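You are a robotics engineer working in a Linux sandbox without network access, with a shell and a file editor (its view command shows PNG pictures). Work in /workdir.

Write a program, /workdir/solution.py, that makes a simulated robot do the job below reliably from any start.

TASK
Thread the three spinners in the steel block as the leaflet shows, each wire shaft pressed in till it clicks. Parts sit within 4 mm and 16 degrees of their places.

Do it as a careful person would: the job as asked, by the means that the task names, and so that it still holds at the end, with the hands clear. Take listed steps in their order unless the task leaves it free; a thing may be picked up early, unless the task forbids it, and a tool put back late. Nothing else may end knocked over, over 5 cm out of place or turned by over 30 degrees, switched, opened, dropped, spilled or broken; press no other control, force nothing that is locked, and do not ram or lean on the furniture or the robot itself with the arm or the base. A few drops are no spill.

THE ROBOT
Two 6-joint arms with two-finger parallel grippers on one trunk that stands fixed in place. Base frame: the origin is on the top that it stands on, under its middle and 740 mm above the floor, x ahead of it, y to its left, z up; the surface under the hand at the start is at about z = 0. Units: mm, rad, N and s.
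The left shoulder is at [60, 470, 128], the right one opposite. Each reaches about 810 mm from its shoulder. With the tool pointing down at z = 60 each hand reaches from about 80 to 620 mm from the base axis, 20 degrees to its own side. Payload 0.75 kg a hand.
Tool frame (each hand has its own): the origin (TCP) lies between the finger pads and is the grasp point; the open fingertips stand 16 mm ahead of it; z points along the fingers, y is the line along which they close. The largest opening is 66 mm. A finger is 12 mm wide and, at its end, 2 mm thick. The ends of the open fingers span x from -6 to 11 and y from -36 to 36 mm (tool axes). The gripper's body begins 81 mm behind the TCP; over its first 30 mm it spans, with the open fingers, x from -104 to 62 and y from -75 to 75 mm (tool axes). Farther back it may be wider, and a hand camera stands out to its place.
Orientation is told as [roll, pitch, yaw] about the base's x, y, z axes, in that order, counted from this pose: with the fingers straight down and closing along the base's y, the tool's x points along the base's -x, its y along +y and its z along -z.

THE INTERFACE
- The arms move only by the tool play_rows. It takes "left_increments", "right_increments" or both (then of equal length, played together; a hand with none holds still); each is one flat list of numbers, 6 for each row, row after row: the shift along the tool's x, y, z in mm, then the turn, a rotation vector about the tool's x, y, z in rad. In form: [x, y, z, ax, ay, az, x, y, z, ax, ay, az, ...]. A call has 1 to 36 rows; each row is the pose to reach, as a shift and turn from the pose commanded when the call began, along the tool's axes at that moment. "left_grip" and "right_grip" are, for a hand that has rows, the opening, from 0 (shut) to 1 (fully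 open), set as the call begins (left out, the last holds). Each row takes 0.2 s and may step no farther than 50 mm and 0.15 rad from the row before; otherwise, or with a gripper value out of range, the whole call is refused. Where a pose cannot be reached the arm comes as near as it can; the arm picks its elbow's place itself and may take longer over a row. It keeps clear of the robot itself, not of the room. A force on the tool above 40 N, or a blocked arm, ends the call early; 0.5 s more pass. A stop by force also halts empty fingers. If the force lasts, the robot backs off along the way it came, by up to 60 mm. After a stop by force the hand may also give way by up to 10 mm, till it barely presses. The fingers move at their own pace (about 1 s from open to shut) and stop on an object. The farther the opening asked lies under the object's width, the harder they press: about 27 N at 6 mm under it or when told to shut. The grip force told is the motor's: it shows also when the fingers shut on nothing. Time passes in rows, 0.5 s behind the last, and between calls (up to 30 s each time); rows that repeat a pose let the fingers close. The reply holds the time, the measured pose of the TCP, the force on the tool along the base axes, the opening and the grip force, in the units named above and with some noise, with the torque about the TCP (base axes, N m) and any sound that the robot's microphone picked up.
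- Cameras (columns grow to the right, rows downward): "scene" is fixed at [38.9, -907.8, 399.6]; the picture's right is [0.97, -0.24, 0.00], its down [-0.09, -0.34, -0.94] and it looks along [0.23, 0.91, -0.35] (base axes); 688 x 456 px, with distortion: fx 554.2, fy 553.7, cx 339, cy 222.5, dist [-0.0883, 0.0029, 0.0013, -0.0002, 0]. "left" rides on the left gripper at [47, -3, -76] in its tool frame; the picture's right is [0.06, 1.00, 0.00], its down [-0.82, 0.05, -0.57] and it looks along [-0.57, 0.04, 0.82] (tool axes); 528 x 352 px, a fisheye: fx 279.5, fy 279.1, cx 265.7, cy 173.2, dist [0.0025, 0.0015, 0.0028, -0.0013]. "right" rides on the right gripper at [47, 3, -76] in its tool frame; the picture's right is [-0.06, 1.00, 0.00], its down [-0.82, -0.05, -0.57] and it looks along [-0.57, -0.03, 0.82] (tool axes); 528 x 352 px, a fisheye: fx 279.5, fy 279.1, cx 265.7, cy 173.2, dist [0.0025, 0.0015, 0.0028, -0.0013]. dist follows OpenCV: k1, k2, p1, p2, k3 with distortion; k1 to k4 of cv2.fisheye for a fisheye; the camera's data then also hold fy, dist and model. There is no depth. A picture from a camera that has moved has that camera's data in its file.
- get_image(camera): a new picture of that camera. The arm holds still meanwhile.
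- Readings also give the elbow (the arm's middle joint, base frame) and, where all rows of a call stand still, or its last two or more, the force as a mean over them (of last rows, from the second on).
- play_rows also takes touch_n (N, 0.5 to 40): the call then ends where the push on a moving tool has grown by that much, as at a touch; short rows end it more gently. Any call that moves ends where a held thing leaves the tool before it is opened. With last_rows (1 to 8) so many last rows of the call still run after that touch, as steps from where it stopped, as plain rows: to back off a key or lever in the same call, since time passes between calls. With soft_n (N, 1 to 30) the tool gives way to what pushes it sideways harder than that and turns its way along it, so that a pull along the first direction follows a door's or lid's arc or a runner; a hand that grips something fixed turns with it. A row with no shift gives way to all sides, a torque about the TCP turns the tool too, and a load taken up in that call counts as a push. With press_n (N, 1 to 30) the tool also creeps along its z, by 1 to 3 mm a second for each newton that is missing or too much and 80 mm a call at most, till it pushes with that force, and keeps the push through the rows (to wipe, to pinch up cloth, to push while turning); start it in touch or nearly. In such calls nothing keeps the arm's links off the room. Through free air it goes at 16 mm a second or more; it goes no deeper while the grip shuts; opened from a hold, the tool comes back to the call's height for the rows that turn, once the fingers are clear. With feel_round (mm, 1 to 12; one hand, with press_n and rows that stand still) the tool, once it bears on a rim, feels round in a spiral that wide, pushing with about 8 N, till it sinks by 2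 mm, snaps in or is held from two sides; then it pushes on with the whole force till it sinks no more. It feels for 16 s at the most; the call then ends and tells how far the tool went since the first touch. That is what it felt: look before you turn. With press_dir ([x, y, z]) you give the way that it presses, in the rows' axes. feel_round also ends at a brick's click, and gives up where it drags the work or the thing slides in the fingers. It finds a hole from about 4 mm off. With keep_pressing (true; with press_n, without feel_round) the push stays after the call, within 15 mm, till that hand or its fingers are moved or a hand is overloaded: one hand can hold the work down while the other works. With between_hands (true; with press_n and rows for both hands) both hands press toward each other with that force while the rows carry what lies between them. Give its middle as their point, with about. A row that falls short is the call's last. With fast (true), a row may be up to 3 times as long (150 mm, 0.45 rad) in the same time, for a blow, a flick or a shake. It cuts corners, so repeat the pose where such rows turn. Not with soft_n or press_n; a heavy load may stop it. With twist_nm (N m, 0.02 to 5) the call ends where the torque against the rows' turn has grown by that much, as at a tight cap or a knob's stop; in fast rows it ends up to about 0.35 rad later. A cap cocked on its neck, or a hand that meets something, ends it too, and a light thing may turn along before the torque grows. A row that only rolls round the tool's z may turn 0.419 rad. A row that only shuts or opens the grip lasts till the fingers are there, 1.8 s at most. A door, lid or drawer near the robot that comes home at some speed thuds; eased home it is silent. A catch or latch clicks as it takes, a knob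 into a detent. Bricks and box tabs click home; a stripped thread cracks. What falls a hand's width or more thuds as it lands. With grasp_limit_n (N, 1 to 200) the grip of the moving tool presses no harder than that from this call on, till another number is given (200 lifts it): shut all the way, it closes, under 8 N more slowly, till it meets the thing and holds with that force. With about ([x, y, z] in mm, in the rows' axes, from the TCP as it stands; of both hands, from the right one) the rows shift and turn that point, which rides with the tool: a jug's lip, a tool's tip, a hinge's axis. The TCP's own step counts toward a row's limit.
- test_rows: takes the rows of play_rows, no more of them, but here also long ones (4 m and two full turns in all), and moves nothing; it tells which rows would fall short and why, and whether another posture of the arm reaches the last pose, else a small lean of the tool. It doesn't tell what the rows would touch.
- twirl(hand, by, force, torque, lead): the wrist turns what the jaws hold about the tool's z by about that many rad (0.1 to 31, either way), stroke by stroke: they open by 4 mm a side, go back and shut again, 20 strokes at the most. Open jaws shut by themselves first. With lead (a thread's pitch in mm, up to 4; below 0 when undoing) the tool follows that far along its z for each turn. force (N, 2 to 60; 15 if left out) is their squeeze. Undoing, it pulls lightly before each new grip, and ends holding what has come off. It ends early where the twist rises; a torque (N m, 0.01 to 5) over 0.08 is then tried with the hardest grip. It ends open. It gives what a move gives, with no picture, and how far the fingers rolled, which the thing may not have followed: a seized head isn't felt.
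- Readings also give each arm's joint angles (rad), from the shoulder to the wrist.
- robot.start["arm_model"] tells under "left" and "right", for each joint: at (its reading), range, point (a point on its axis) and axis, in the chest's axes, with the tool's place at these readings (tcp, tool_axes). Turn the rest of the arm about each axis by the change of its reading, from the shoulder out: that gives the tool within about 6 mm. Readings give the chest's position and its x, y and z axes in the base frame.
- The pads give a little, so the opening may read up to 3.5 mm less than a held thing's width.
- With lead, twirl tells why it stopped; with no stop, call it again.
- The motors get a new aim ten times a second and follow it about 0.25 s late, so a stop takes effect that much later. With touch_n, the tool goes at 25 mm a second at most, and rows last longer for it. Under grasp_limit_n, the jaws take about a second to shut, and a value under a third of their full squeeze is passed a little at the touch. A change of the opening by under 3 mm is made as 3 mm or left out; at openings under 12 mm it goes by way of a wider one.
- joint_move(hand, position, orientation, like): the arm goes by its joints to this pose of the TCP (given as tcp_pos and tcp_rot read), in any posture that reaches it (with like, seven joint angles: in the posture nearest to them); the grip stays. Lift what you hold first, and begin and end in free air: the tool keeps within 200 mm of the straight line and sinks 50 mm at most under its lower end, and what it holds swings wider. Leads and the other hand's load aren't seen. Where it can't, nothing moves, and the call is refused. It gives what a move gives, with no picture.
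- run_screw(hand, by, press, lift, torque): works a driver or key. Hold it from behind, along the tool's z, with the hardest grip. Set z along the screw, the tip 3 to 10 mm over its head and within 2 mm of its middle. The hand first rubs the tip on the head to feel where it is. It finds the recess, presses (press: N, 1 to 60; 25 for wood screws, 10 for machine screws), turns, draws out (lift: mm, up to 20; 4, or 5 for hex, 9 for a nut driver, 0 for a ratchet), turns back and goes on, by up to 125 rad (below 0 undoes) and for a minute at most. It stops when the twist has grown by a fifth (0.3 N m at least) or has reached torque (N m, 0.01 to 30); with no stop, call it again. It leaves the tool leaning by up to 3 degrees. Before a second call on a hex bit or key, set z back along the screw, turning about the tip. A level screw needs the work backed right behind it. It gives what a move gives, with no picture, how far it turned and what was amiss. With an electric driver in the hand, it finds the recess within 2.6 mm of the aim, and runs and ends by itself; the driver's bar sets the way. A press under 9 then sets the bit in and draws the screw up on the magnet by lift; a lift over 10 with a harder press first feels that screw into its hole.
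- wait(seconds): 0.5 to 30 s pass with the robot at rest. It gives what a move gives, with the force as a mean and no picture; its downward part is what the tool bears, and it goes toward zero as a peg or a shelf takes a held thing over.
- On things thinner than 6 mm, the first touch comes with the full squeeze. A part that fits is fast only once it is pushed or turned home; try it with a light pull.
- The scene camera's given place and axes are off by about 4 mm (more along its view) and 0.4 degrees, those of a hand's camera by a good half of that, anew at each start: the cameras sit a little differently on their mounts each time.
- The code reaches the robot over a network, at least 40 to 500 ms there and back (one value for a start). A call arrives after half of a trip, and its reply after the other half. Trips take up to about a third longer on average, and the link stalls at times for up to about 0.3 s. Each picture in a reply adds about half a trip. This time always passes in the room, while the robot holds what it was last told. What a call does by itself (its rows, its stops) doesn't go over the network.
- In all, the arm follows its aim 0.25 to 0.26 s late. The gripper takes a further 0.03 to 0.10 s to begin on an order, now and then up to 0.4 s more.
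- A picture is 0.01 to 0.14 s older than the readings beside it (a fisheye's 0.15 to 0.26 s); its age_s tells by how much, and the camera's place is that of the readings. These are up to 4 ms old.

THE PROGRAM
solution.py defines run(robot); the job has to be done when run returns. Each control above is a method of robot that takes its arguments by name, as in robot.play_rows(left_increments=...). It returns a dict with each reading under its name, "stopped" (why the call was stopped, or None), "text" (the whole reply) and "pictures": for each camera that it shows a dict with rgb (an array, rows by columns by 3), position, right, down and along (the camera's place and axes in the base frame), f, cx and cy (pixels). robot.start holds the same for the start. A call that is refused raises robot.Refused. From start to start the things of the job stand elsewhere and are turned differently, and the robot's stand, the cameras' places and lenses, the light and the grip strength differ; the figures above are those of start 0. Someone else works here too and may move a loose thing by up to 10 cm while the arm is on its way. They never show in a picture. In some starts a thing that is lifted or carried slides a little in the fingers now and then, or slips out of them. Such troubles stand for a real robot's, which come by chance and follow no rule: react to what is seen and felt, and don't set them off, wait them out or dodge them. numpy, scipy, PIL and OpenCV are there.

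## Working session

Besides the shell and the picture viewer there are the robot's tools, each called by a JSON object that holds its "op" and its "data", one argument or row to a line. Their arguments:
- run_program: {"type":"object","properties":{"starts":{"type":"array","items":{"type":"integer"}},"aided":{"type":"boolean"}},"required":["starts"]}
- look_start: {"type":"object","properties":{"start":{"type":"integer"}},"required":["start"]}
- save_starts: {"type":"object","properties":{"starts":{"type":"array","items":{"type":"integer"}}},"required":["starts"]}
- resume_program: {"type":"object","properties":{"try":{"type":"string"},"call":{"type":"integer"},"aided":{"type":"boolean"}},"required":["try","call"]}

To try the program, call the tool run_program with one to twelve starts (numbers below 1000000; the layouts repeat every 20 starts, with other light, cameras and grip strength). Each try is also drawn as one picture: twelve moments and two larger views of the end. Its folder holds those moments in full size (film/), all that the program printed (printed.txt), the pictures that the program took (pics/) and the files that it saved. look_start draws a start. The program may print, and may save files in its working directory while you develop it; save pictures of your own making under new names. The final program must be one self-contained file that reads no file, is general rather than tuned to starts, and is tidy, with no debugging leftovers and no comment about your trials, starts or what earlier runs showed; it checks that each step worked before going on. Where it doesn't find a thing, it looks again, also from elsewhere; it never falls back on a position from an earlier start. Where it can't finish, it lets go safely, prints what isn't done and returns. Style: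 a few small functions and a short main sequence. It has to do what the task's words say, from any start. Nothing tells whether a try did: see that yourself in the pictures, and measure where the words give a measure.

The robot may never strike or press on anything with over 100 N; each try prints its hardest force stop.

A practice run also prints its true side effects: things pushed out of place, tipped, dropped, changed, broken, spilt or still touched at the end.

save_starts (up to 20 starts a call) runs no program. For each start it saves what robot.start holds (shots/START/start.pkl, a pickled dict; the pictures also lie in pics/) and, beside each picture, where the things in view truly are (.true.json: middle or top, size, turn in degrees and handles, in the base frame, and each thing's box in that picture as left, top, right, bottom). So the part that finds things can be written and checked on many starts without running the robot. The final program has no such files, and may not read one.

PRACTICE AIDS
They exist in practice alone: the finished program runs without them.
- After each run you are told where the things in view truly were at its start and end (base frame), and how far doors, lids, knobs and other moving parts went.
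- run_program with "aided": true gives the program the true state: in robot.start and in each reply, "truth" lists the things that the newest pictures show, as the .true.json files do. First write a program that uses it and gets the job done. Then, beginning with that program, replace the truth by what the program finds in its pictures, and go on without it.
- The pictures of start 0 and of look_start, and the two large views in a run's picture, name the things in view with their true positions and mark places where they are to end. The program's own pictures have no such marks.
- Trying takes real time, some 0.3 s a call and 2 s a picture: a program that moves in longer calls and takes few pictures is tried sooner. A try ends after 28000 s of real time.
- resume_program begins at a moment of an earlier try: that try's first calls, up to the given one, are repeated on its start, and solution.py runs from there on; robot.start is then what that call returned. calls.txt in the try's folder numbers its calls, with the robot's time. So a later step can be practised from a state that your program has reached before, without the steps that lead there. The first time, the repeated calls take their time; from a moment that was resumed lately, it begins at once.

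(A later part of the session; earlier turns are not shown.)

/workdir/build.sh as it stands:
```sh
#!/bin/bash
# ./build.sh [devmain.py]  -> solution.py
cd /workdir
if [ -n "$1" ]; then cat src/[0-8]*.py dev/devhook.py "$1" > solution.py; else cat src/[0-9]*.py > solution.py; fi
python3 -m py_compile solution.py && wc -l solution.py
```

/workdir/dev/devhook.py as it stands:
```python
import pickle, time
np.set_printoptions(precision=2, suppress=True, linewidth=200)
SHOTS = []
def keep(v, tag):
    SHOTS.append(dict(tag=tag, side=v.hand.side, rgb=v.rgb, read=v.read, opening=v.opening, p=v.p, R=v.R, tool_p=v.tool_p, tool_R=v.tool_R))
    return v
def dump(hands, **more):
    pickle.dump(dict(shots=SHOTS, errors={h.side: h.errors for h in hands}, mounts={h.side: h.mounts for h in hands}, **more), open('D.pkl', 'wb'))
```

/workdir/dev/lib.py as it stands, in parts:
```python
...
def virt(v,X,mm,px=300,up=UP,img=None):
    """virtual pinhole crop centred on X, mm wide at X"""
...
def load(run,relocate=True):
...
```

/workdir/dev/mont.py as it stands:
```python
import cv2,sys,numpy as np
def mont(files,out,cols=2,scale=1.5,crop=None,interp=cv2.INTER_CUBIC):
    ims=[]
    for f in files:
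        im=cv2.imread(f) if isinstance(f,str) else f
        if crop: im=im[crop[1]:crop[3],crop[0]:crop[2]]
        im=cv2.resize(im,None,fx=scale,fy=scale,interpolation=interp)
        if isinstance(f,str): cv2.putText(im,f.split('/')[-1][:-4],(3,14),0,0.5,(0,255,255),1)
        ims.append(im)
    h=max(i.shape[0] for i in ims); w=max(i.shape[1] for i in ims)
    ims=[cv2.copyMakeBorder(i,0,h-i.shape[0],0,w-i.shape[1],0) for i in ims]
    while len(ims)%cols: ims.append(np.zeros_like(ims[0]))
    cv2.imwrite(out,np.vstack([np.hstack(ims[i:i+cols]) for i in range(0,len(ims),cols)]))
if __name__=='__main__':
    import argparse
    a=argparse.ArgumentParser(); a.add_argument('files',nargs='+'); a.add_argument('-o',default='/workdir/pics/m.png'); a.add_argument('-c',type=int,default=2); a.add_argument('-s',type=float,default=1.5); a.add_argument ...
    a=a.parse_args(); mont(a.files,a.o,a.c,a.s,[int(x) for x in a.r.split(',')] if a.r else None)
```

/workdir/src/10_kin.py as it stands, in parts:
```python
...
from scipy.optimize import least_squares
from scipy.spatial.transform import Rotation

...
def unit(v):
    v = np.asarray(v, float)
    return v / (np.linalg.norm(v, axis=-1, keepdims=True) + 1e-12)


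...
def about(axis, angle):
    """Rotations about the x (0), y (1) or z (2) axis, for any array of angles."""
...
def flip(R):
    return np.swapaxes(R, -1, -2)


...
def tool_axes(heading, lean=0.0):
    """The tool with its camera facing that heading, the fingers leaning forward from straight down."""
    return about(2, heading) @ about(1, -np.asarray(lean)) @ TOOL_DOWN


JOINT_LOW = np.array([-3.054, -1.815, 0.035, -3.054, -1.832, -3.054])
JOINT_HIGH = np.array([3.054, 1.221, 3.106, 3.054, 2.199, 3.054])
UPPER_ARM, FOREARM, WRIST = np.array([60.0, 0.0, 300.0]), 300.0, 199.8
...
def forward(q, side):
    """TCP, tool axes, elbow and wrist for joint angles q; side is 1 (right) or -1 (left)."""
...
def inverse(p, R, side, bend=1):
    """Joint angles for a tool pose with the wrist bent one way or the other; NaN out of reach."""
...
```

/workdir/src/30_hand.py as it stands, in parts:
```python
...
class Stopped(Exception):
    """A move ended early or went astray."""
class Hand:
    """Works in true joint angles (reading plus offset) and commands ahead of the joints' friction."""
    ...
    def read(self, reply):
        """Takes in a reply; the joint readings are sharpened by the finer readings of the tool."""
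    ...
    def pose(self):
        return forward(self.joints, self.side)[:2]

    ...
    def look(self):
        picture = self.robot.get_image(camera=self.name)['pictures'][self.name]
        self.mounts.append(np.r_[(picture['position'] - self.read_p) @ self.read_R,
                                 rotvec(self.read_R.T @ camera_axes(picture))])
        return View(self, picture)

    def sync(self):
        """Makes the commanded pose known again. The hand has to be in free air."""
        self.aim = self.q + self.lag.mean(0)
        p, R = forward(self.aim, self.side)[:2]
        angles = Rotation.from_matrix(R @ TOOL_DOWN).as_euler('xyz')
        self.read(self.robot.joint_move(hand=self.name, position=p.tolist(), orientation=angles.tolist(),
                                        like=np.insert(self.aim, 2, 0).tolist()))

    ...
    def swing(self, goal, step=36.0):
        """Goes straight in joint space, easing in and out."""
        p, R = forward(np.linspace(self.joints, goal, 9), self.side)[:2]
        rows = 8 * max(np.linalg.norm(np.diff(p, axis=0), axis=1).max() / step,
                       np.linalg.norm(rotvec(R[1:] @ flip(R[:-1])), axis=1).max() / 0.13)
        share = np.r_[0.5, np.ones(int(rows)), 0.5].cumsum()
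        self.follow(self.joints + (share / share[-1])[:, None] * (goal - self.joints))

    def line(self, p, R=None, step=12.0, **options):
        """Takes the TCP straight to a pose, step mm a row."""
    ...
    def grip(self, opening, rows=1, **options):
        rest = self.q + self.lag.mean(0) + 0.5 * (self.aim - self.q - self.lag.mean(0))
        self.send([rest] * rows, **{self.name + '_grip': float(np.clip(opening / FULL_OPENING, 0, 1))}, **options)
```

{"op": "run_program", "data": {
  "starts": [9]
}}

```text
start 9: the program crashed; ended at 37 s after 29 calls; force stops 0; side effects: none; picture: runs/012_start9/film.png
truly, at the start (base frame, mm): steel threading block middle [331.0, -10.0, 11.0], turned 166.0 degrees; spinner skirt middle [266.0, 299.0, 36.0], turned -100.0 degrees; brass bullet weight middle [303.0, 200.0, 25.0], turned 59.0 degrees; spinner bead middle [232.0, -376.0, 26.0], turned -96.0 degrees; spinner bead middle [241.0, -284.0, 26.0], turned -96.0 degrees; spinner blade middle [340.0, -329.0, 17.0], turned 2.0 degrees; spinner bead middle [290.0, -312.0, 26.0], turned -96.0 degrees; spinner skirt middle [350.0, 166.0, 41.0], turned -83.0 degrees; brass bullet weight middle [342.0, 354.0, 7.0], turned 177.0 degrees; spinner bead middle [286.0, -358.0, 26.0], turned -96.0 degrees; spinner blade middle [430.0, -370.0, 9.0], turned 58.0 degrees; spinner bead middle [246.0, -238.0, 26.0], turned -96.0 degrees; spinner skirt middle [378.0, 410.0, 12.0], turned -26.0 degrees; brass bullet weight middle [354.0, 287.0, 25.0], turned 12.0 degrees; spinner bead middle [295.0, -267.0, 26.0], turned -96.0 degrees; spinner blade middle [281.0, -387.0, 17.0], turned 143.0 degrees
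truly, at the end (base frame, mm): steel threading block middle [331.0, -10.0, 11.0], turned 166.0 degrees; spinner skirt middle [266.0, 299.0, 36.0], turned -100.0 degrees; brass bullet weight middle [303.0, 200.0, 25.0], turned 59.0 degrees; spinner bead middle [232.0, -376.0, 26.0], turned -96.0 degrees; spinner bead middle [241.0, -284.0, 26.0], turned -96.0 degrees; spinner blade middle [340.0, -329.0, 17.0], turned 2.0 degrees; spinner bead middle [290.0, -312.0, 26.0], turned -96.0 degrees; spinner skirt middle [350.0, 166.0, 41.0], turned -83.0 degrees; brass bullet weight middle [342.0, 354.0, 7.0], turned 177.0 degrees; spinner bead middle [286.0, -358.0, 26.0], turned -96.0 degrees; spinner blade middle [430.0, -370.0, 9.0], turned 58.0 degrees; spinner bead middle [246.0, -238.0, 26.0], turned -96.0 degrees; spinner skirt middle [378.0, 410.0, 12.0], turned -26.0 degrees; brass bullet weight middle [354.0, 287.0, 25.0], turned 12.0 degrees; spinner bead middle [295.0, -267.0, 26.0], turned -96.0 degrees; spinner blade middle [281.0, -387.0, 17.0], turned 143.0 degrees
  r = _umath_linalg.det(a, signature=signature)
Traceback (most recent call last):
  File "solution.py", line 425, in run
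    L.swing(inverse(np.array([300,-50.,270]),tool_axes(rad(-115)),-1))
    ~~~~~~~^^^^^^^^^^^^^^^^^^^^^^^^^^^^^^^^^^^^^^^^^^^^^^^^^^^^^^^^^^^
  File "solution.py", line 280, in swing
    np.linalg.norm(rotvec(R[1:] @ flip(R[:-1])), axis=1).max() / 0.13)
                   ~~~~~~^^^^^^^^^^^^^^^^^^^^^^
  File "solution.py", line 24, in rotvec
    return Rotation.from_matrix(R).as_rotvec()
           ~~~~~~~~~~~~~~~~~~~~^^^
  File "scipy/spatial/transform/_rotation.pyx", line 1159, in scipy.spatial.transform._rotation.Rotation.from_matrix
numpy.linalg.LinAlgError: SVD did not converge
```

```bash
cd /workdir/dev && cat > v1.py <<'E'
from lib import *
V,H,D=load('012_start9')
S=[v for v in V if v.tag=='self']; G=[v for v in V if v.tag=='gripper']
ims=[]
for s,g in zip(S,G):
    X=s.tool_p-s.tool_R[:,2]*90
    im,pr=virt(g,X,300,500); im=np.clip((im/255.)**0.55*255,0,255).astype(np.uint8)
    print((g.p-s.tool_p)@s.tool_R)
    for z in range(0,-220,-20):
        a=pr(s.tool_p+s.tool_R[:,2]*z); cv2.circle(im,tuple(a.astype(int)),2,(0,255,255),-1)
    for ax,c in ((0,(0,0,255)),(1,(0,255,0))):
        for d in range(-100,101,20):
            a=pr(s.tool_p+s.tool_R[:,2]*-80+s.tool_R[:,ax]*d); cv2.circle(im,tuple(a.astype(int)),3 if d>0 else 1,c,-1)
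    ims.append(im)
mont(ims,'../pics/m.png',4,0.9)
E
python3 v1.py
```

```text
[ 120.96 -275.93  -70.49]
[  -7.96 -302.32  -70.52]
[-220.24 -207.22  -74.31]
[-304.12    5.97  -67.76]
[-207.84  219.6   -71.25]
[  4.8  302.45 -65.83]
[ 211.43 -220.15  -69.13]
[303.23  -7.33 -67.48]
```

View /workdir/pics/m.png

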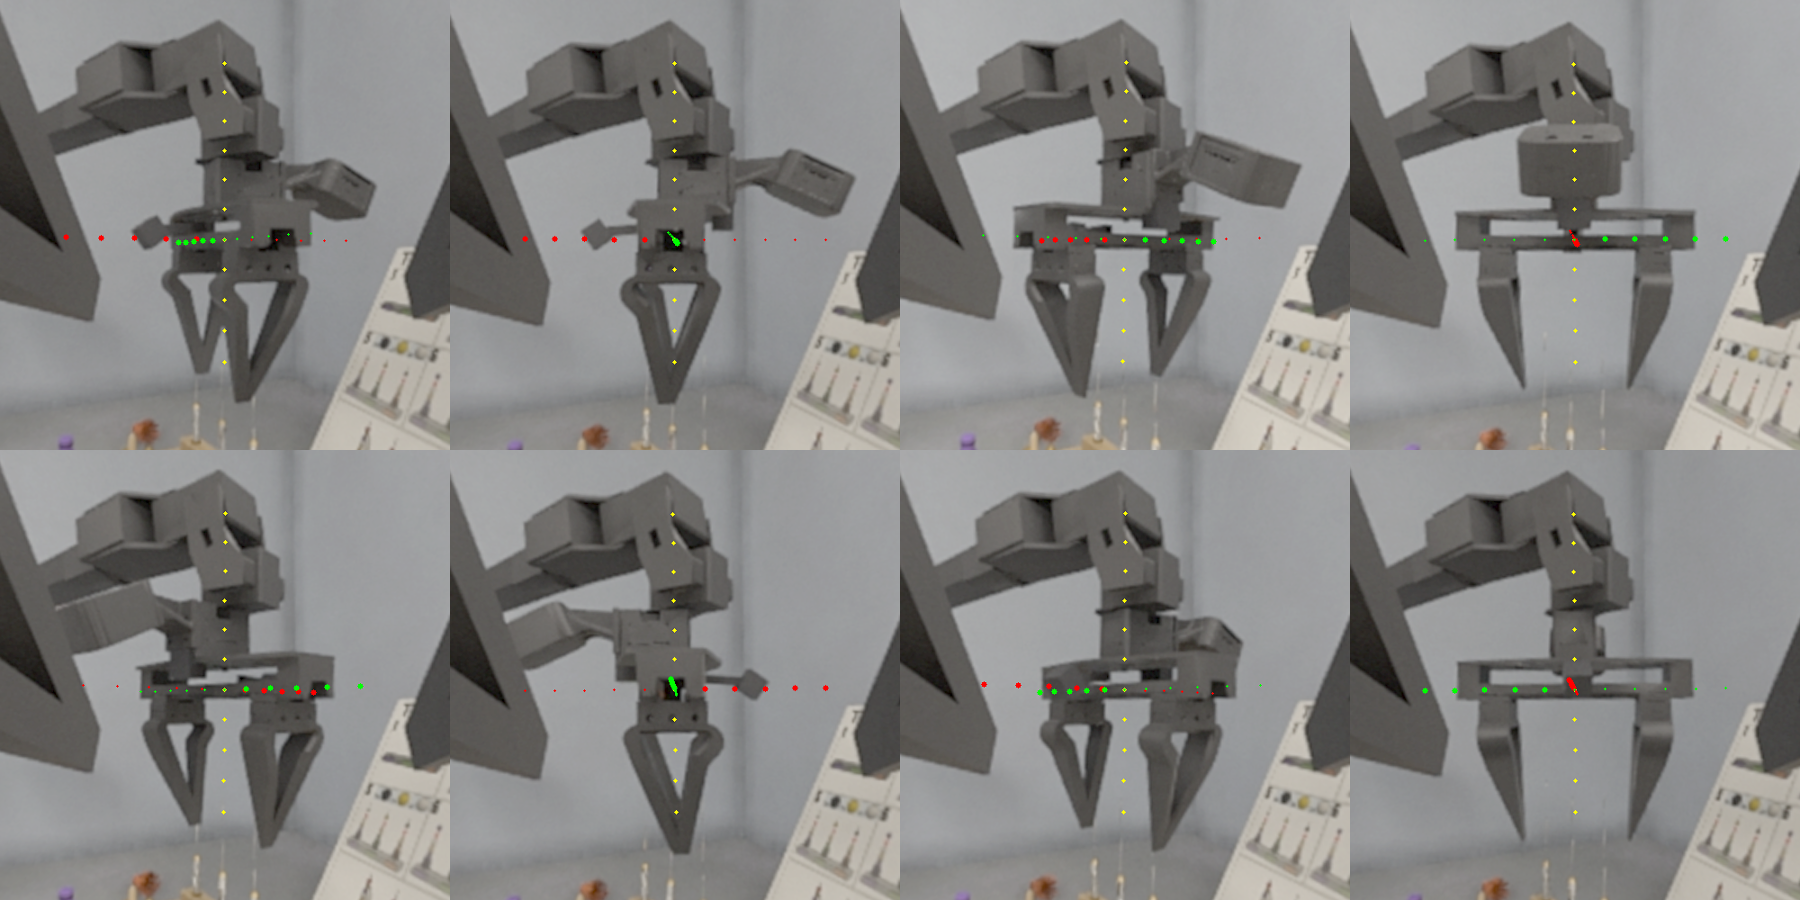

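```bash
cd /workdir
cat > src/50_room.py <<'E'


# ---------------------------------------------------------------- clearance of gripper and arm

def box_corners(x, y, z):
    return np.array([(a, b, c) for a in x for b in y for c in z], float)


class Solid:
    """A convex piece of the gripper in the tool's frame; jaw tells which way it travels on opening."""

    def __init__(self, corners, jaw=0):
        hull = ConvexHull(corners)
        self.faces, self.jaw = np.unique(hull.equations.round(6), axis=0), jaw
        self.outline = np.unique(np.linspace(corners[:, None], corners[None], 5).reshape(-1, 3), axis=0)
        self.outline = self.outline[(abs(self.outline @ self.faces[:, :3].T + self.faces[:, 3]) < 0.01).sum(1) >= 2]

    def gap(self, points, opening):
        offset = self.faces[:, 3] - self.faces[:, 1] * self.jaw * opening / 2
        return (points @ self.faces[:, :3].T.astype(points.dtype) + offset.astype(points.dtype)).max(-1)

    def edges(self, opening):
        return self.outline + [0, self.jaw * opening / 2, 0]


def finger(jaw):
    return Solid(np.vstack([box_corners((-5, 10), (0, 3 * jaw), (16,)),
                            box_corners((-30, 35), (0, 29 * jaw), (-50, -73))]), jaw)


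GRIPPER = [finger(1), finger(-1),
           Solid(box_corners((-25, 25), (-79, 79), (-103, -72))),
           Solid(box_corners((20, 64), (-12, 12), (-96, -71))),
           Solid(box_corners((-121, -35), (-25, 25), (-143, -95))),
           Solid(box_corners((-42, 40), (-40, 40), (-235, -100)))]
FOREARM_RADIUS = 45.0


def rod(a, b, radius, spacing=5.0):
    """Balls (x, y, z, radius) along a line."""
    a, b = np.asarray(a, float), np.asarray(b, float)
    points = np.linspace(a, b, int(np.linalg.norm(b - a) / spacing) + 2)
    return np.c_[points, np.broadcast_to(radius, len(points))]


class Slab:
    """A box in the room: its middle, its axes and half its size."""

    def __init__(self, middle, axes, half):
        self.middle, self.axes, self.half = np.asarray(middle, float), axes, np.asarray(half, float)

    def gap(self, points):
        return (abs((points - self.middle) @ self.axes) - self.half).max(-1)


def segment_gap(points, a, b):
    """Distances (poses by points) from the segments a-b."""
    along, off = (b - a)[:, None], points - a[:, None]
    share = np.clip((off * along).sum(-1) / (along ** 2).sum(-1), 0, 1)
    return np.linalg.norm(off - share[..., None] * along, axis=-1)


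def clearance(q, side, opening, balls, slabs):
    """For each posture: the least gap of the fingers, and of the rest of hand and forearm, from these things."""
    p, R, elbow, wrist = forward(q, side)
    local = ((balls[:, :3] - p[:, None]) @ R).astype(np.float32)
    gaps = []
    for solid in GRIPPER:
        edges = p[:, None] + solid.edges(opening) @ flip(R)
        gaps.append(np.min([(solid.gap(local, opening) - balls[:, 3]).min(1), edges[..., 2].min(1)]
                           + [s.gap(edges).min(1) for s in slabs], 0))
    forearm = np.linspace(elbow, wrist, 7, axis=1)
    gaps.append(np.min([(segment_gap(balls[:, :3], elbow, wrist) - balls[:, 3]).min(1), forearm[..., 2].min(1)]
                       + [s.gap(forearm).min(1) for s in slabs], 0) - FOREARM_RADIUS)
    return np.min(gaps[:2], 0), np.min(gaps[2:], 0)


def within_limits(q, margin=0.1):
    return np.all((q > JOINT_LOW + margin) & (q < JOINT_HIGH - margin), -1)
E
sed -i 's/^from scipy.spatial.transform import Rotation/from scipy.spatial import ConvexHull\nfrom scipy.spatial.transform import Rotation/' src/10_kin.py
cat > dev/room9.py <<'E'
def room9():
    B=[rod((x,y,0),(x,y,180),8) for x,y in ((415,300),(424,235),(433,170))]
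    B+=[rod((412,325,25),(435,155,25),18)]
    B+=[rod((x,y,12),(x,y,70),r) for x,y,r in ((266,299,16),(350,166,16),(341,230,5),(333,292,5))]
    B+=[rod((x,y,12),(x,y,36),8) for x,y in ((303,200),(354,287),(272,160),(265,222))]
    B+=[rod((378,400,15),(378,420,15),17),rod((342,345,7),(342,363,7),7)]
    B+=[rod((x,y,12),(x,y,85),5) for x,y in ((371,-253),(364,-317),(358,-380))]
    B+=[rod((x,y,12),(x,y,32),7) for x,y in ((232,-376),(241,-284),(236,-330),(290,-312),(286,-358),(246,-238),(295,-267))]
    B+=[np.array([[340,-329,12,20],[430,-370,5,20],[281,-387,12,20.]])]
    B+=[rod((0,0,0),(-150,0,500),60,30)]
    S=[Slab((333,232,6),about(2,np.radians(8)),(110,100,6)),Slab((310,-310,6),about(2,np.radians(-6)),(110,100,6)),Slab((331,-10,11),about(2,np.radians(166)),(130,30,11)),
       Slab((505+70+10,20,120),about(1,np.radians(30)),(12,220,160))]
    return np.vstack(B),S
CAL=[[0.006363, 0.004304, 0.000909, -0.043011, 0.020802, -0.034083, -0.309362, -4.157966, 1.024074, -0.000412, 0.001016, 0.001395], [0.002416, 0.000345, 0.001117, 0.017455, -0.015117, -0.029081, 1.052687, 1.577068, 4.229184, -0.001258, 0.003723, 0.002831]]
E
cat dev/room9.py > dev/m3.py; cat >> dev/m3.py <<'E'
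def plan(side,X,head,lean,at,op=66):
    B,S=room9(); Rt=tool_axes(np.radians(head),np.radians(lean))
    for back in range(0,80,5):
        p=np.array(X,float)-Rt@(np.array(at,float)+back*unit([-47,0,76])); hi=p.copy(); hi[2]=max(hi[2],235)
        q=inverse(np.linspace(hi,p,12),Rt,side)
        if not within_limits(q).all(): return None
        f,b=clearance(q,side,op,B,S)
        if f.min()>6 and b.min()>12: return p,hi,Rt,back
VIEWS=[(-1,[342,354,7],h,l,[-15,0,20],'weight') for h,l in ((-90,-20),(-90,20),(0,0),(-80,45),(-30,-25))]
VIEWS+=[(-1,[303,200,38],h,l,[-5,0,15],'weight_up') for h,l in ((-20,-25),(-30,20),(-60,45))]
VIEWS+=[(-1,[266,299,60],h,l,[-5,0,15],'skirt_up') for h,l in ((-20,-25),(-30,20),(-30,55))]
VIEWS+=[(-1,[331,-10,22],h,l,[-5,0,15],'hole') for h,l in ((-60,-5),(-60,20),(120,-28))]
VIEWS+=[(-1,[424,235,z],h,l,[-5,0,20],'wire%d'%z) for z,h,l in ((60,5,35),(100,5,45),(160,5,55),(160,-40,55),(160,-20,0),(60,-40,35))]
VIEWS+=[(1,[241,-284,32],h,l,[-5,0,15],'bead') for h,l in ((0,-25),(0,15),(20,50))]
VIEWS+=[(1,[435,-372,10],h,l,[-15,0,20],'blade60') for h,l in ((0,-20),(90,0),(-60,0),(150,0),(60,35),(-30,25),(100,45))]
VIEWS+=[(1,[281,-387,17],h,l,[-15,0,20],'blade45') for h,l in ((0,-20),(90,0),(-90,0),(150,0),(45,45),(-30,25),(100,40))]
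VIEWS+=[(1,[340,-329,17],h,l,[-15,0,20],'silver') for h,l in ((0,-20),(90,0),(0,30))]
def run(robot):
    L,R=Hand(robot,'left'),Hand(robot,'right'); rad=np.radians
    L.errors,R.errors=np.array(CAL)
    for h in (L,R):
        h.sync(); h.swing(inverse(np.array([260,-380.*h.side,270]),tool_axes(0),h.side))
    try:
        for side,X,head,lean,at,tag in VIEWS:
            h=L if side<0 else R; P=plan(side,X,head,lean,at)
            if P is None: print('no',tag,head,lean); continue
            p,hi,Rt,back=P; q=inverse(hi,Rt,side); h.swing(q); h.line(p,Rt,step=20); print(tag,back,h.pose[0]-p); keep(h.look(),tag).X=X; SHOTS[-1]['X']=np.array(X,float); h.line(hi,Rt,step=30)
        L.swing(inverse(np.array([300,200.,270]),tool_axes(0),-1))
        for op in (66,40,25,14,7,0):
            for h in (L,R): h.grip(op,6); keep(h.look(),'self'); print(op,h.opening)
    finally: dump((L,R))
E
cd dev && python3 - <<'E'
from lib import *
exec(open('m3.py').read())
for v in VIEWS:
    P=plan(*v[:5]); print(v[5],v[2],v[3],None if P is None else P[3],end='; ')
print([len(s.outline) for s in GRIPPER],[len(s.faces) for s in GRIPPER])
E
cd .. && ./build.sh dev/m3.py
```

```text
weight -90 -20 75; weight -90 20 60; weight 0 0 None; weight -80 45 None; weight -30 -25 None; weight_up -20 -25 None; weight_up -30 20 5; weight_up -60 45 None; skirt_up -20 -25 65; skirt_up -30 20 0; skirt_up -30 55 0; hole -60 -5 None; hole -60 20 20; hole 120 -28 None; wire60 5 35 5; wire100 5 45 0; wire160 5 55 0; wire160 -40 55 65; wire160 -20 0 0; wire60 -40 35 70; bead 0 -25 15; bead 0 15 15; bead 20 50 35; blade60 0 -20 0; blade60 90 0 5; blade60 -60 0 20; blade60 150 0 0; blade60 60 35 50; blade60 -30 25 None; blade60 100 45 50; blade45 0 -20 15; blade45 90 0 0; blade45 -90 0 20; blade45 150 0 0; blade45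 45 45 50; blade45 -30 25 65; blade45 100 40 25; silver 0 -20 40; silver 90 0 20; silver 0 30 60; [69, 69, 44, 44, 44, 44] [9, 9, 6, 6, 6, 6]
538 solution.py
```

{"op": "run_program", "data": {
  "starts": [9]
}}

```text
start 9: the program crashed; ended at 38 s after 21 calls; force stops 0; side effects: none; picture: runs/013_start9/film.png
truly, at the start (base frame, mm): steel threading block middle [331.0, -10.0, 11.0], turned 166.0 degrees; spinner skirt middle [266.0, 299.0, 36.0], turned -100.0 degrees; brass bullet weight middle [303.0, 200.0, 25.0], turned 59.0 degrees; spinner bead middle [232.0, -376.0, 26.0], turned -96.0 degrees; spinner bead middle [241.0, -284.0, 26.0], turned -96.0 degrees; spinner blade middle [340.0, -329.0, 17.0], turned 2.0 degrees; spinner bead middle [290.0, -312.0, 26.0], turned -96.0 degrees; spinner skirt middle [350.0, 166.0, 41.0], turned -83.0 degrees; brass bullet weight middle [342.0, 354.0, 7.0], turned 177.0 degrees; spinner bead middle [286.0, -358.0, 26.0], turned -96.0 degrees; spinner blade middle [430.0, -370.0, 9.0], turned 58.0 degrees; spinner bead middle [246.0, -238.0, 26.0], turned -96.0 degrees; spinner skirt middle [378.0, 410.0, 12.0], turned -26.0 degrees; brass bullet weight middle [354.0, 287.0, 25.0], turned 12.0 degrees; spinner bead middle [295.0, -267.0, 26.0], turned -96.0 degrees; spinner blade middle [281.0, -387.0, 17.0], turned 143.0 degrees
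truly, at the end (base frame, mm): steel threading block middle [331.0, -10.0, 11.0], turned 166.0 degrees; spinner skirt middle [266.0, 299.0, 36.0], turned -100.0 degrees; brass bullet weight middle [303.0, 200.0, 25.0], turned 59.0 degrees; spinner bead middle [232.0, -376.0, 26.0], turned -96.0 degrees; spinner bead middle [241.0, -284.0, 26.0], turned -96.0 degrees; spinner blade middle [340.0, -329.0, 17.0], turned 2.0 degrees; spinner bead middle [290.0, -312.0, 26.0], turned -96.0 degrees; spinner skirt middle [350.0, 166.0, 41.0], turned -83.0 degrees; brass bullet weight middle [342.0, 354.0, 7.0], turned 177.0 degrees; spinner bead middle [286.0, -358.0, 26.0], turned -96.0 degrees; spinner blade middle [430.0, -370.0, 9.0], turned 58.0 degrees; spinner bead middle [246.0, -238.0, 26.0], turned -96.0 degrees; spinner skirt middle [378.0, 410.0, 12.0], turned -26.0 degrees; brass bullet weight middle [354.0, 287.0, 25.0], turned 12.0 degrees; spinner bead middle [295.0, -267.0, 26.0], turned -96.0 degrees; spinner blade middle [281.0, -387.0, 17.0], turned 143.0 degrees
weight 75 [-0.7   0.67 -0.13]
weight 60 [-0.44  0.76  0.88]
no weight 0 0
no weight -80 45
no weight -30 -25
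no weight_up -20 -25
weight_up 5 [-1.19  0.09  0.9 ]
no weight_up -60 45
skirt_up 65 [ 1.55  2.03 -0.74]
Traceback (most recent call last):
  File "solution.py", line 534, in run
    p,hi,Rt,back=P; q=inverse(hi,Rt,side); h.swing(q); h.line(p,Rt,step=20); print(tag,back,h.pose[0]-p); keep(h.look(),tag).X=X; SHOTS[-1]['X']=np.array(X,float); h.line(hi,Rt,step=30)
                                           ~~~~~~~^^^
  File "solution.py", line 283, in swing
    self.follow(self.joints + (share / share[-1])[:, None] * (goal - self.joints))
    ~~~~~~~~~~~^^^^^^^^^^^^^^^^^^^^^^^^^^^^^^^^^^^^^^^^^^^^^^^^^^^^^^^^^^^^^^^^^^^
  File "solution.py", line 262, in follow
    self.send([np.where(abs(first) > 8e-4, taken_up, self.aim)] + aims, **options)
    ~~~~~~~~~^^^^^^^^^^^^^^^^^^^^^^^^^^^^^^^^^^^^^^^^^^^^^^^^^^^^^^^^^^^^^^^^^^^^^
  File "solution.py", line 248, in send
    raise Stopped(self.reply['stopped'])
<run_path>.Stopped: stopped in row 9 (left hand): the arm was blocked (upper arm on something outside); the commanded pose is now the measured one
```

```bash
cd /workdir/dev && cat > v1.py <<'E'
from lib import *
exec(open('m3.py').read())
for v in VIEWS[:12]:
    P=plan(*v[:5])
    if P: q=inverse(P[1],P[2],v[0]); print(v[5],v[2],v[3],q,forward(q,v[0])[2:])
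E
python3 v1.py; python3 mont.py ../runs/013_start9/film/{09,10,11}* -c 3 -s 0.9
```

```text
weight -90 -20 [ 0.52 -0.11  1.72 -0.3   1.71 -1.07] (array([  81.95,  457.4 ,  432.89]), array([ 342.  ,  308.17,  422.75]))
weight -90 20 [-0.07 -0.25  1.86  0.35  1.56 -1.65] (array([  42.97,  468.77,  433.46]), array([ 342.  ,  490.38,  422.75]))
weight_up -30 20 [ 0.93 -0.24  1.85 -0.14  1.21  0.43] (array([  51.9 ,  480.79,  433.64]), array([ 231.91,  241.05,  422.75]))
skirt_up -20 -25 [ 0.62 -0.06  1.68  0.12  1.94  0.29] (array([  95.23,  445.09,  430.88]), array([ 339.88,  272.11,  416.08]))
skirt_up -30 20 [ 0.76 -0.56  2.1  -0.08  1.26  0.25] (array([-18.69, 545.05, 413.96]), array([ 198.31,  338.08,  422.75]))
skirt_up -30 55 [ 1.01 -0.93  2.52 -0.6   0.74  0.76] (array([-48.14, 642.55, 356.33]), array([ 111.14,  388.41,  349.6 ]))
```

View /workdir/pics/m.png

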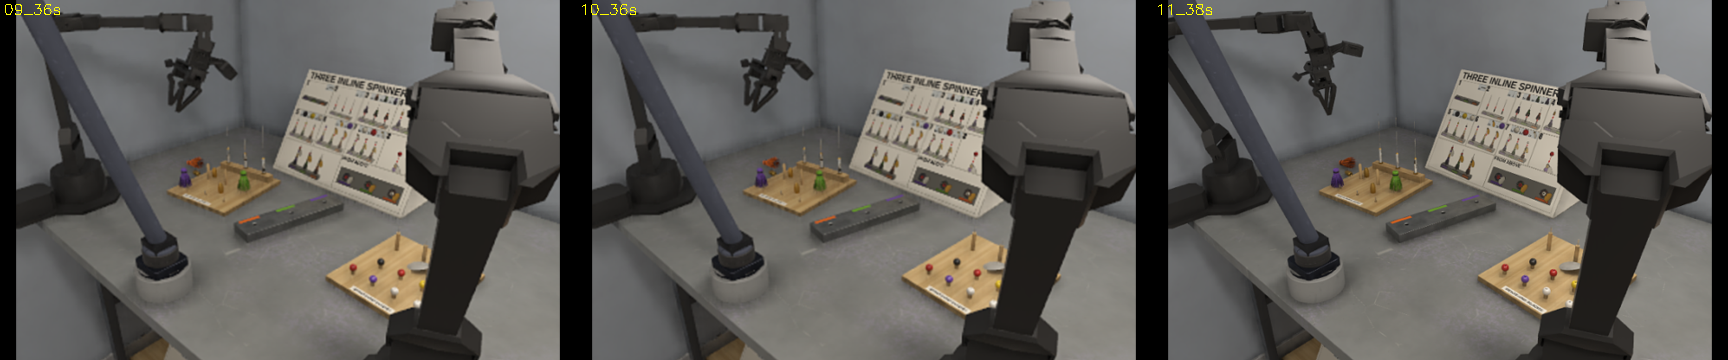

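```bash
cd /workdir
sed -i 's/(12,220,160))\]/(12,220,160)),Slab((0,1595,0),np.eye(3),(2000,1000,2000)),Slab((0,-1595,0),np.eye(3),(2000,1000,2000))]/' dev/room9.py
python3 - <<'E'
s=open('/workdir/dev/m3.py').read(); s=open('/workdir/dev/room9.py').read()+s[s.index('def plan'):]
s=s.replace("((-20,-25),(-30,20),(-30,55))","((-30,20),(-50,35))").replace("((-60,-5),(-60,20),(120,-28))","((-60,20),(-60,35))").replace("((-90,-20),(-90,20),(0,0),(-80,45),(-30,-25))","((-110,20),(-135,30),(180,0))")
open('/workdir/dev/m3.py','w').write(s)
E
cd dev && python3 - <<'E'
from lib import *
exec(open('m3.py').read())
for v in VIEWS:
    P=plan(*v[:5]); print(v[5],v[2],v[3],None if P is None else P[3],end='; ')
E
cd .. && ./build.sh dev/m3.py
```

```text
weight -110 20 65; weight -135 30 75; weight 180 0 None; weight_up -20 -25 None; weight_up -30 20 5; weight_up -60 45 None; skirt_up -30 20 None; skirt_up -50 35 65; hole -60 20 20; hole -60 35 40; wire60 5 35 5; wire100 5 45 0; wire160 5 55 0; wire160 -40 55 65; wire160 -20 0 0; wire60 -40 35 70; bead 0 -25 15; bead 0 15 None; bead 20 50 None; blade60 0 -20 0; blade60 90 0 5; blade60 -60 0 20; blade60 150 0 0; blade60 60 35 None; blade60 -30 25 None; blade60 100 45 None; blade45 0 -20 15; blade45 90 0 0; blade45 -90 0 20; blade45 150 0 0; blade45 45 45 None; blade45 -30 25 None; blade45 100 40 None; silver 0 -20 40; silver 90 0 20; silver 0 30 None; 538 solution.py
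```

{"op": "run_program", "data": {
  "starts": [9]
}}

```text
start 9: the program crashed; ended at 34 s after 17 calls; force stops 0; side effects: none; picture: runs/014_start9/film.png
truly, at the start (base frame, mm): steel threading block middle [331.0, -10.0, 11.0], turned 166.0 degrees; spinner skirt middle [266.0, 299.0, 36.0], turned -100.0 degrees; brass bullet weight middle [303.0, 200.0, 25.0], turned 59.0 degrees; spinner bead middle [232.0, -376.0, 26.0], turned -96.0 degrees; spinner bead middle [241.0, -284.0, 26.0], turned -96.0 degrees; spinner blade middle [340.0, -329.0, 17.0], turned 2.0 degrees; spinner bead middle [290.0, -312.0, 26.0], turned -96.0 degrees; spinner skirt middle [350.0, 166.0, 41.0], turned -83.0 degrees; brass bullet weight middle [342.0, 354.0, 7.0], turned 177.0 degrees; spinner bead middle [286.0, -358.0, 26.0], turned -96.0 degrees; spinner blade middle [430.0, -370.0, 9.0], turned 58.0 degrees; spinner bead middle [246.0, -238.0, 26.0], turned -96.0 degrees; spinner skirt middle [378.0, 410.0, 12.0], turned -26.0 degrees; brass bullet weight middle [354.0, 287.0, 25.0], turned 12.0 degrees; spinner bead middle [295.0, -267.0, 26.0], turned -96.0 degrees; spinner blade middle [281.0, -387.0, 17.0], turned 143.0 degrees
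truly, at the end (base frame, mm): steel threading block middle [331.0, -10.0, 11.0], turned 166.0 degrees; spinner skirt middle [266.0, 299.0, 36.0], turned -100.0 degrees; brass bullet weight middle [303.0, 200.0, 25.0], turned 59.0 degrees; spinner bead middle [232.0, -376.0, 26.0], turned -96.0 degrees; spinner bead middle [241.0, -284.0, 26.0], turned -96.0 degrees; spinner blade middle [340.0, -329.0, 17.0], turned 2.0 degrees; spinner bead middle [290.0, -312.0, 26.0], turned -96.0 degrees; spinner skirt middle [350.0, 166.0, 41.0], turned -83.0 degrees; brass bullet weight middle [342.0, 354.0, 7.0], turned 177.0 degrees; spinner bead middle [286.0, -358.0, 26.0], turned -96.0 degrees; spinner blade middle [430.0, -370.0, 9.0], turned 58.0 degrees; spinner bead middle [246.0, -238.0, 26.0], turned -96.0 degrees; spinner skirt middle [378.0, 410.0, 12.0], turned -26.0 degrees; brass bullet weight middle [354.0, 287.0, 25.0], turned 12.0 degrees; spinner bead middle [295.0, -267.0, 26.0], turned -96.0 degrees; spinner blade middle [281.0, -387.0, 17.0], turned 143.0 degrees
weight 65 [-0.66 -0.65  0.83]
weight 75 [-0.16  0.21 -0.72]
no weight 180 0
no weight_up -20 -25
weight_up 5 [-0.4  -0.15  1.1 ]
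no weight_up -60 45
no skirt_up -30 20
Traceback (most recent call last):
  File "solution.py", line 534, in run
    p,hi,Rt,back=P; q=inverse(hi,Rt,side); h.swing(q); h.line(p,Rt,step=20); print(tag,back,h.pose[0]-p); keep(h.look(),tag).X=X; SHOTS[-1]['X']=np.array(X,float); h.line(hi,Rt,step=30)
                                           ~~~~~~~^^^
  File "solution.py", line 283, in swing
    self.follow(self.joints + (share / share[-1])[:, None] * (goal - self.joints))
    ~~~~~~~~~~~^^^^^^^^^^^^^^^^^^^^^^^^^^^^^^^^^^^^^^^^^^^^^^^^^^^^^^^^^^^^^^^^^^^
  File "solution.py", line 262, in follow
    self.send([np.where(abs(first) > 8e-4, taken_up, self.aim)] + aims, **options)
    ~~~~~~~~~^^^^^^^^^^^^^^^^^^^^^^^^^^^^^^^^^^^^^^^^^^^^^^^^^^^^^^^^^^^^^^^^^^^^^
  File "solution.py", line 248, in send
    raise Stopped(self.reply['stopped'])
<run_path>.Stopped: stopped in row 6 (left hand): the arm was blocked (upper arm on something outside); the commanded pose is now the measured one
```

```bash
cd /workdir/dev && cat > v1.py <<'E'
from lib import *
exec(open('m3.py').read())
for v in VIEWS[:9]:
    P=plan(*v[:5])
    if P: q=inverse(P[1],P[2],v[0]); print(v[5],v[2],v[3],q,forward(q,v[0])[2:])
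E
python3 v1.py; python3 mont.py ../runs/014_start9/film/{10,11}* ../shots/9/pics/*scene.png -c 3 -s 1; ls ../shots/9/pics; tail -3 ../runs/014_start9/calls.txt
```

```text
weight -110 20 [-0.05 -0.1   1.7   0.32  1.67 -1.96] (array([  90.49,  471.46,  432.41]), array([ 389.99,  485.84,  422.75]))
weight -135 30 [-0.04  0.19  1.39  0.37  1.94 -2.33] (array([ 175.89,  474.91,  411.1 ]), array([ 475.61,  487.61,  408.03]))
weight_up -30 20 [ 0.93 -0.24  1.85 -0.14  1.21  0.43] (array([  51.9 ,  480.79,  433.64]), array([ 231.91,  241.05,  422.75]))
skirt_up -50 35 [ 0.31 -0.94  2.36  0.33  1.2  -0.6 ] (array([-136.45,  533.52,  353.78]), array([ 145.79,  442.26,  398.67]))
hole -60 20 [ 1.06  0.35  1.11 -0.    1.33  0.01] (array([ 138.01,  331.19,  389.24]), array([ 284.07,   71.29,  422.75]))
000_left.json
000_left.png
000_left.true.json
000_right.json
000_right.png
000_right.true.json
000_scene.json
000_scene.png
000_scene.true.json
15 30.3 s get_image
16 32.5 s play_rows
17 34.3 s play_rows
```

View /workdir/pics/m.png

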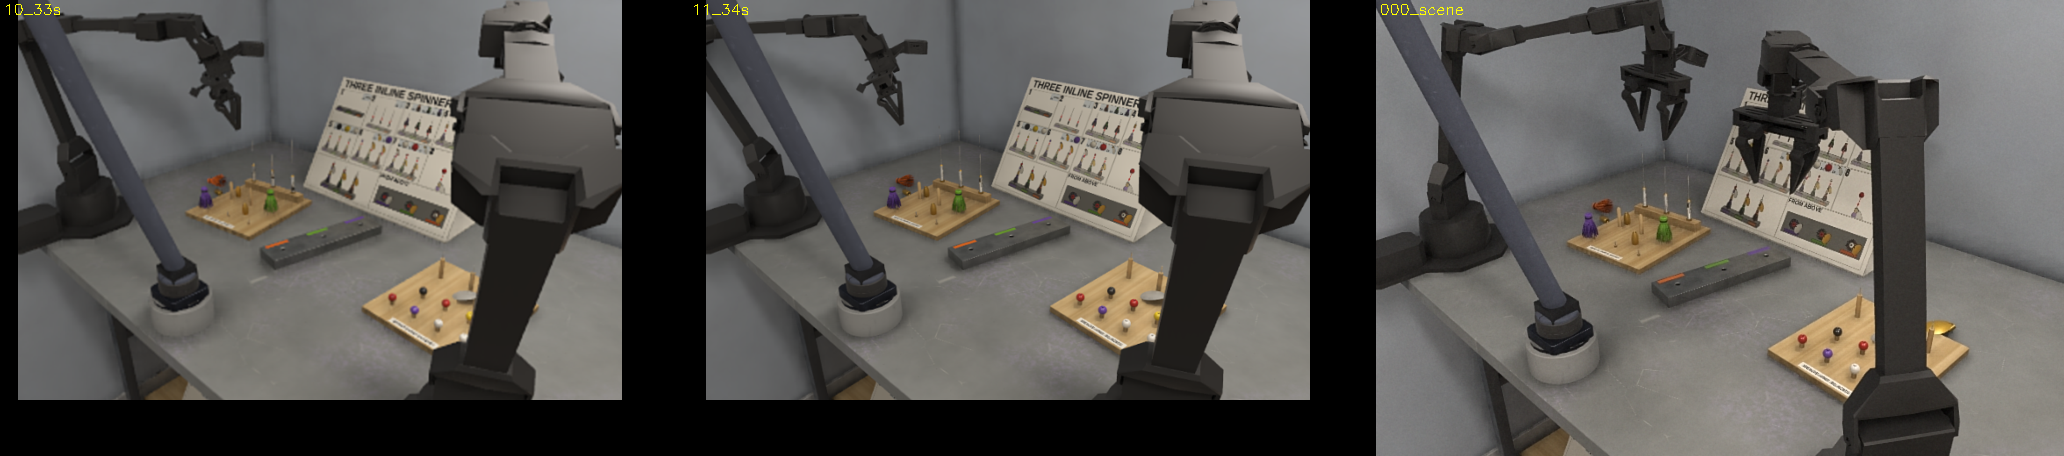

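```bash
cd /workdir
python3 - <<'E'
s=open('/workdir/src/50_room.py').read()
s=s[:s.index('def within_limits')]+'''def within_limits(q, margin=0.1):
    """Inside the joints' ranges, and the upper arm not leaning back beyond the arm's own stand."""
    back = -UPPER_ARM[2] * np.sin(q[..., 1])
    sideways = (back + 25) * np.sin(q[..., 0]) + 45 * np.cos(q[..., 0])
    return np.all((q > JOINT_LOW + margin) & (q < JOINT_HIGH - margin), -1) & ((sideways < 130) | (back < 0)) & (back < 200)
'''
open('/workdir/src/50_room.py','w').write(s)
s=open('/workdir/dev/room9.py').read()
s+='''
def travel(h,goal,B,S,op=66,need=10):
    rng=np.random.default_rng(0); q0=h.joints
    def free(a,b):
        q=np.linspace(a,b,int(abs(a-b).max()/0.03)+2)
        if not within_limits(q,0.03).all(): return False
        f,g=clearance(q,h.side,op,B,S); m=np.minimum(f,g)
        return m.min()>min(need,m[0]-1,m[-1]-1)
    if free(q0,goal): return h.swing(goal)
    for k in range(400):
        mid=(q0+goal)/2+rng.normal(size=6)*np.array([1,1,1,.5,1,.5])*(0.1+k*0.002)+[0,0,-0.2,0,0,0]
        if free(q0,mid) and free(mid,goal): h.swing(mid); return h.swing(goal)
    raise Stopped('no way')
'''
open('/workdir/dev/room9.py','w').write(s)
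m=open('/workdir/dev/m3.py').read(); m=s+m[m.index('def plan'):]
m=m.replace("hi=p.copy(); hi[2]=max(hi[2],235)","hi=p+[0,0,40]").replace("q=inverse(hi,Rt,side); h.swing(q)","q=inverse(hi,Rt,side); travel(h,q,*room9())")
m=m.replace("((-30,20),(-50,35))","((-30,20),(-50,35),(-20,0))").replace("((-110,20),(-135,30),(180,0))","((-90,20),)").replace("L.swing(inverse(np.array([300,200.,270]),tool_axes(0),-1))","for h in (L,R): travel(h,inverse(np.array([300,-250.*h.side,250]),tool_axes(0),h.side),*room9())")
m=m.replace("((-60,20),(-60,35))","((-60,20),(-60,0),(-60,-15))")
open('/workdir/dev/m3.py','w').write(m)
E
cd dev && python3 - <<'E'
from lib import *
exec(open('m3.py').read())
for v in VIEWS:
    P=plan(*v[:5]); print(v[5],v[2],v[3],None if P is None else P[3],end='; ')
E
cd .. && ./build.sh dev/m3.py
```

```text
weight -90 20 60; weight_up -20 -25 None; weight_up -30 20 5; weight_up -60 45 None; skirt_up -30 20 None; skirt_up -50 35 None; skirt_up -20 0 0; hole -60 20 20; hole -60 0 10; hole -60 -15 None; wire60 5 35 5; wire100 5 45 0; wire160 5 55 0; wire160 -40 55 65; wire160 -20 0 0; wire60 -40 35 70; bead 0 -25 15; bead 0 15 None; bead 20 50 None; blade60 0 -20 0; blade60 90 0 5; blade60 -60 0 20; blade60 150 0 0; blade60 60 35 None; blade60 -30 25 None; blade60 100 45 None; blade45 0 -20 15; blade45 90 0 0; blade45 -90 0 20; blade45 150 0 0; blade45 45 45 None; blade45 -30 25 None; blade45 100 40 None; silver 0 -20 40; silver 90 0 20; silver 0 30 None; 554 solution.py
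```

{"op": "run_program", "data": {
  "starts": [9]
}}

```text
start 9: the program crashed; ended at 20 s after 11 calls; force stops 1, the hardest at 56 N; side effects: ws shaft1 is still touched; picture: runs/015_start9/film.png
truly, at the start (base frame, mm): steel threading block middle [331.0, -10.0, 11.0], turned 166.0 degrees; spinner skirt middle [266.0, 299.0, 36.0], turned -100.0 degrees; brass bullet weight middle [303.0, 200.0, 25.0], turned 59.0 degrees; spinner bead middle [232.0, -376.0, 26.0], turned -96.0 degrees; spinner bead middle [241.0, -284.0, 26.0], turned -96.0 degrees; spinner blade middle [340.0, -329.0, 17.0], turned 2.0 degrees; spinner bead middle [290.0, -312.0, 26.0], turned -96.0 degrees; spinner skirt middle [350.0, 166.0, 41.0], turned -83.0 degrees; brass bullet weight middle [342.0, 354.0, 7.0], turned 177.0 degrees; spinner bead middle [286.0, -358.0, 26.0], turned -96.0 degrees; spinner blade middle [430.0, -370.0, 9.0], turned 58.0 degrees; spinner bead middle [246.0, -238.0, 26.0], turned -96.0 degrees; spinner skirt middle [378.0, 410.0, 12.0], turned -26.0 degrees; brass bullet weight middle [354.0, 287.0, 25.0], turned 12.0 degrees; spinner bead middle [295.0, -267.0, 26.0], turned -96.0 degrees; spinner blade middle [281.0, -387.0, 17.0], turned 143.0 degrees
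truly, at the end (base frame, mm): steel threading block middle [331.0, -10.0, 11.0], turned 166.0 degrees; spinner skirt middle [163.0, 224.0, 36.0], turned -92.0 degrees; brass bullet weight middle [212.0, 130.0, 25.0], turned 67.0 degrees; spinner bead middle [232.0, -376.0, 26.0], turned -96.0 degrees; spinner bead middle [241.0, -284.0, 26.0], turned -96.0 degrees; spinner blade middle [340.0, -329.0, 17.0], turned 2.0 degrees; spinner bead middle [290.0, -312.0, 26.0], turned -96.0 degrees; spinner skirt middle [264.0, 103.0, 41.0], turned -76.0 degrees; brass bullet weight middle [342.0, 354.0, 7.0], turned 177.0 degrees; spinner bead middle [286.0, -358.0, 26.0], turned -96.0 degrees; spinner blade middle [430.0, -370.0, 9.0], turned 58.0 degrees; spinner bead middle [246.0, -238.0, 26.0], turned -96.0 degrees; spinner skirt middle [378.0, 410.0, 12.0], turned -26.0 degrees; brass bullet weight middle [251.0, 224.0, 25.0], turned 20.0 degrees; spinner bead middle [295.0, -267.0, 26.0], turned -96.0 degrees; spinner blade middle [281.0, -387.0, 17.0], turned 143.0 degrees
weight 60 [ 0.2  -0.1   1.16]
no weight_up -20 -25
Traceback (most recent call last):
  File "solution.py", line 550, in run
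    p,hi,Rt,back=P; q=inverse(hi,Rt,side); travel(h,q,*room9()); h.line(p,Rt,step=20); print(tag,back,h.pose[0]-p); keep(h.look(),tag).X=X; SHOTS[-1]['X']=np.array(X,float); h.line(hi,Rt,step=30)
                                                                 ~~~~~~^^^^^^^^^^^^^^
  File "solution.py", line 294, in line
    self.follow(path, **options)
    ~~~~~~~~~~~^^^^^^^^^^^^^^^^^
  File "solution.py", line 262, in follow
    self.send([np.where(abs(first) > 8e-4, taken_up, self.aim)] + aims, **options)
    ~~~~~~~~~^^^^^^^^^^^^^^^^^^^^^^^^^^^^^^^^^^^^^^^^^^^^^^^^^^^^^^^^^^^^^^^^^^^^^
  File "solution.py", line 248, in send
    raise Stopped(self.reply['stopped'])
<run_path>.Stopped: stopped in row 4 (left hand): the force on the tool passed its limit at 56 N (the readings are from after the stop); the commanded pose is now the measured one
```

```bash
cd /workdir/dev && python3 mont.py ../runs/015_start9/film/{05,06,07,08,09,11}* -c 3 -s 1.6 -r 80,0,420,280; cat ../runs/015_start9/calls.txt
```

```text
1 0.8 s joint_move
2 3.4 s play_rows
3 4.1 s joint_move
4 7.1 s play_rows
5 11.3 s play_rows
6 12.5 s play_rows
7 12.6 s get_image
8 13.8 s play_rows
9 16.5 s play_rows
10 18.6 s play_rows
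11 20.0 s play_rows
```

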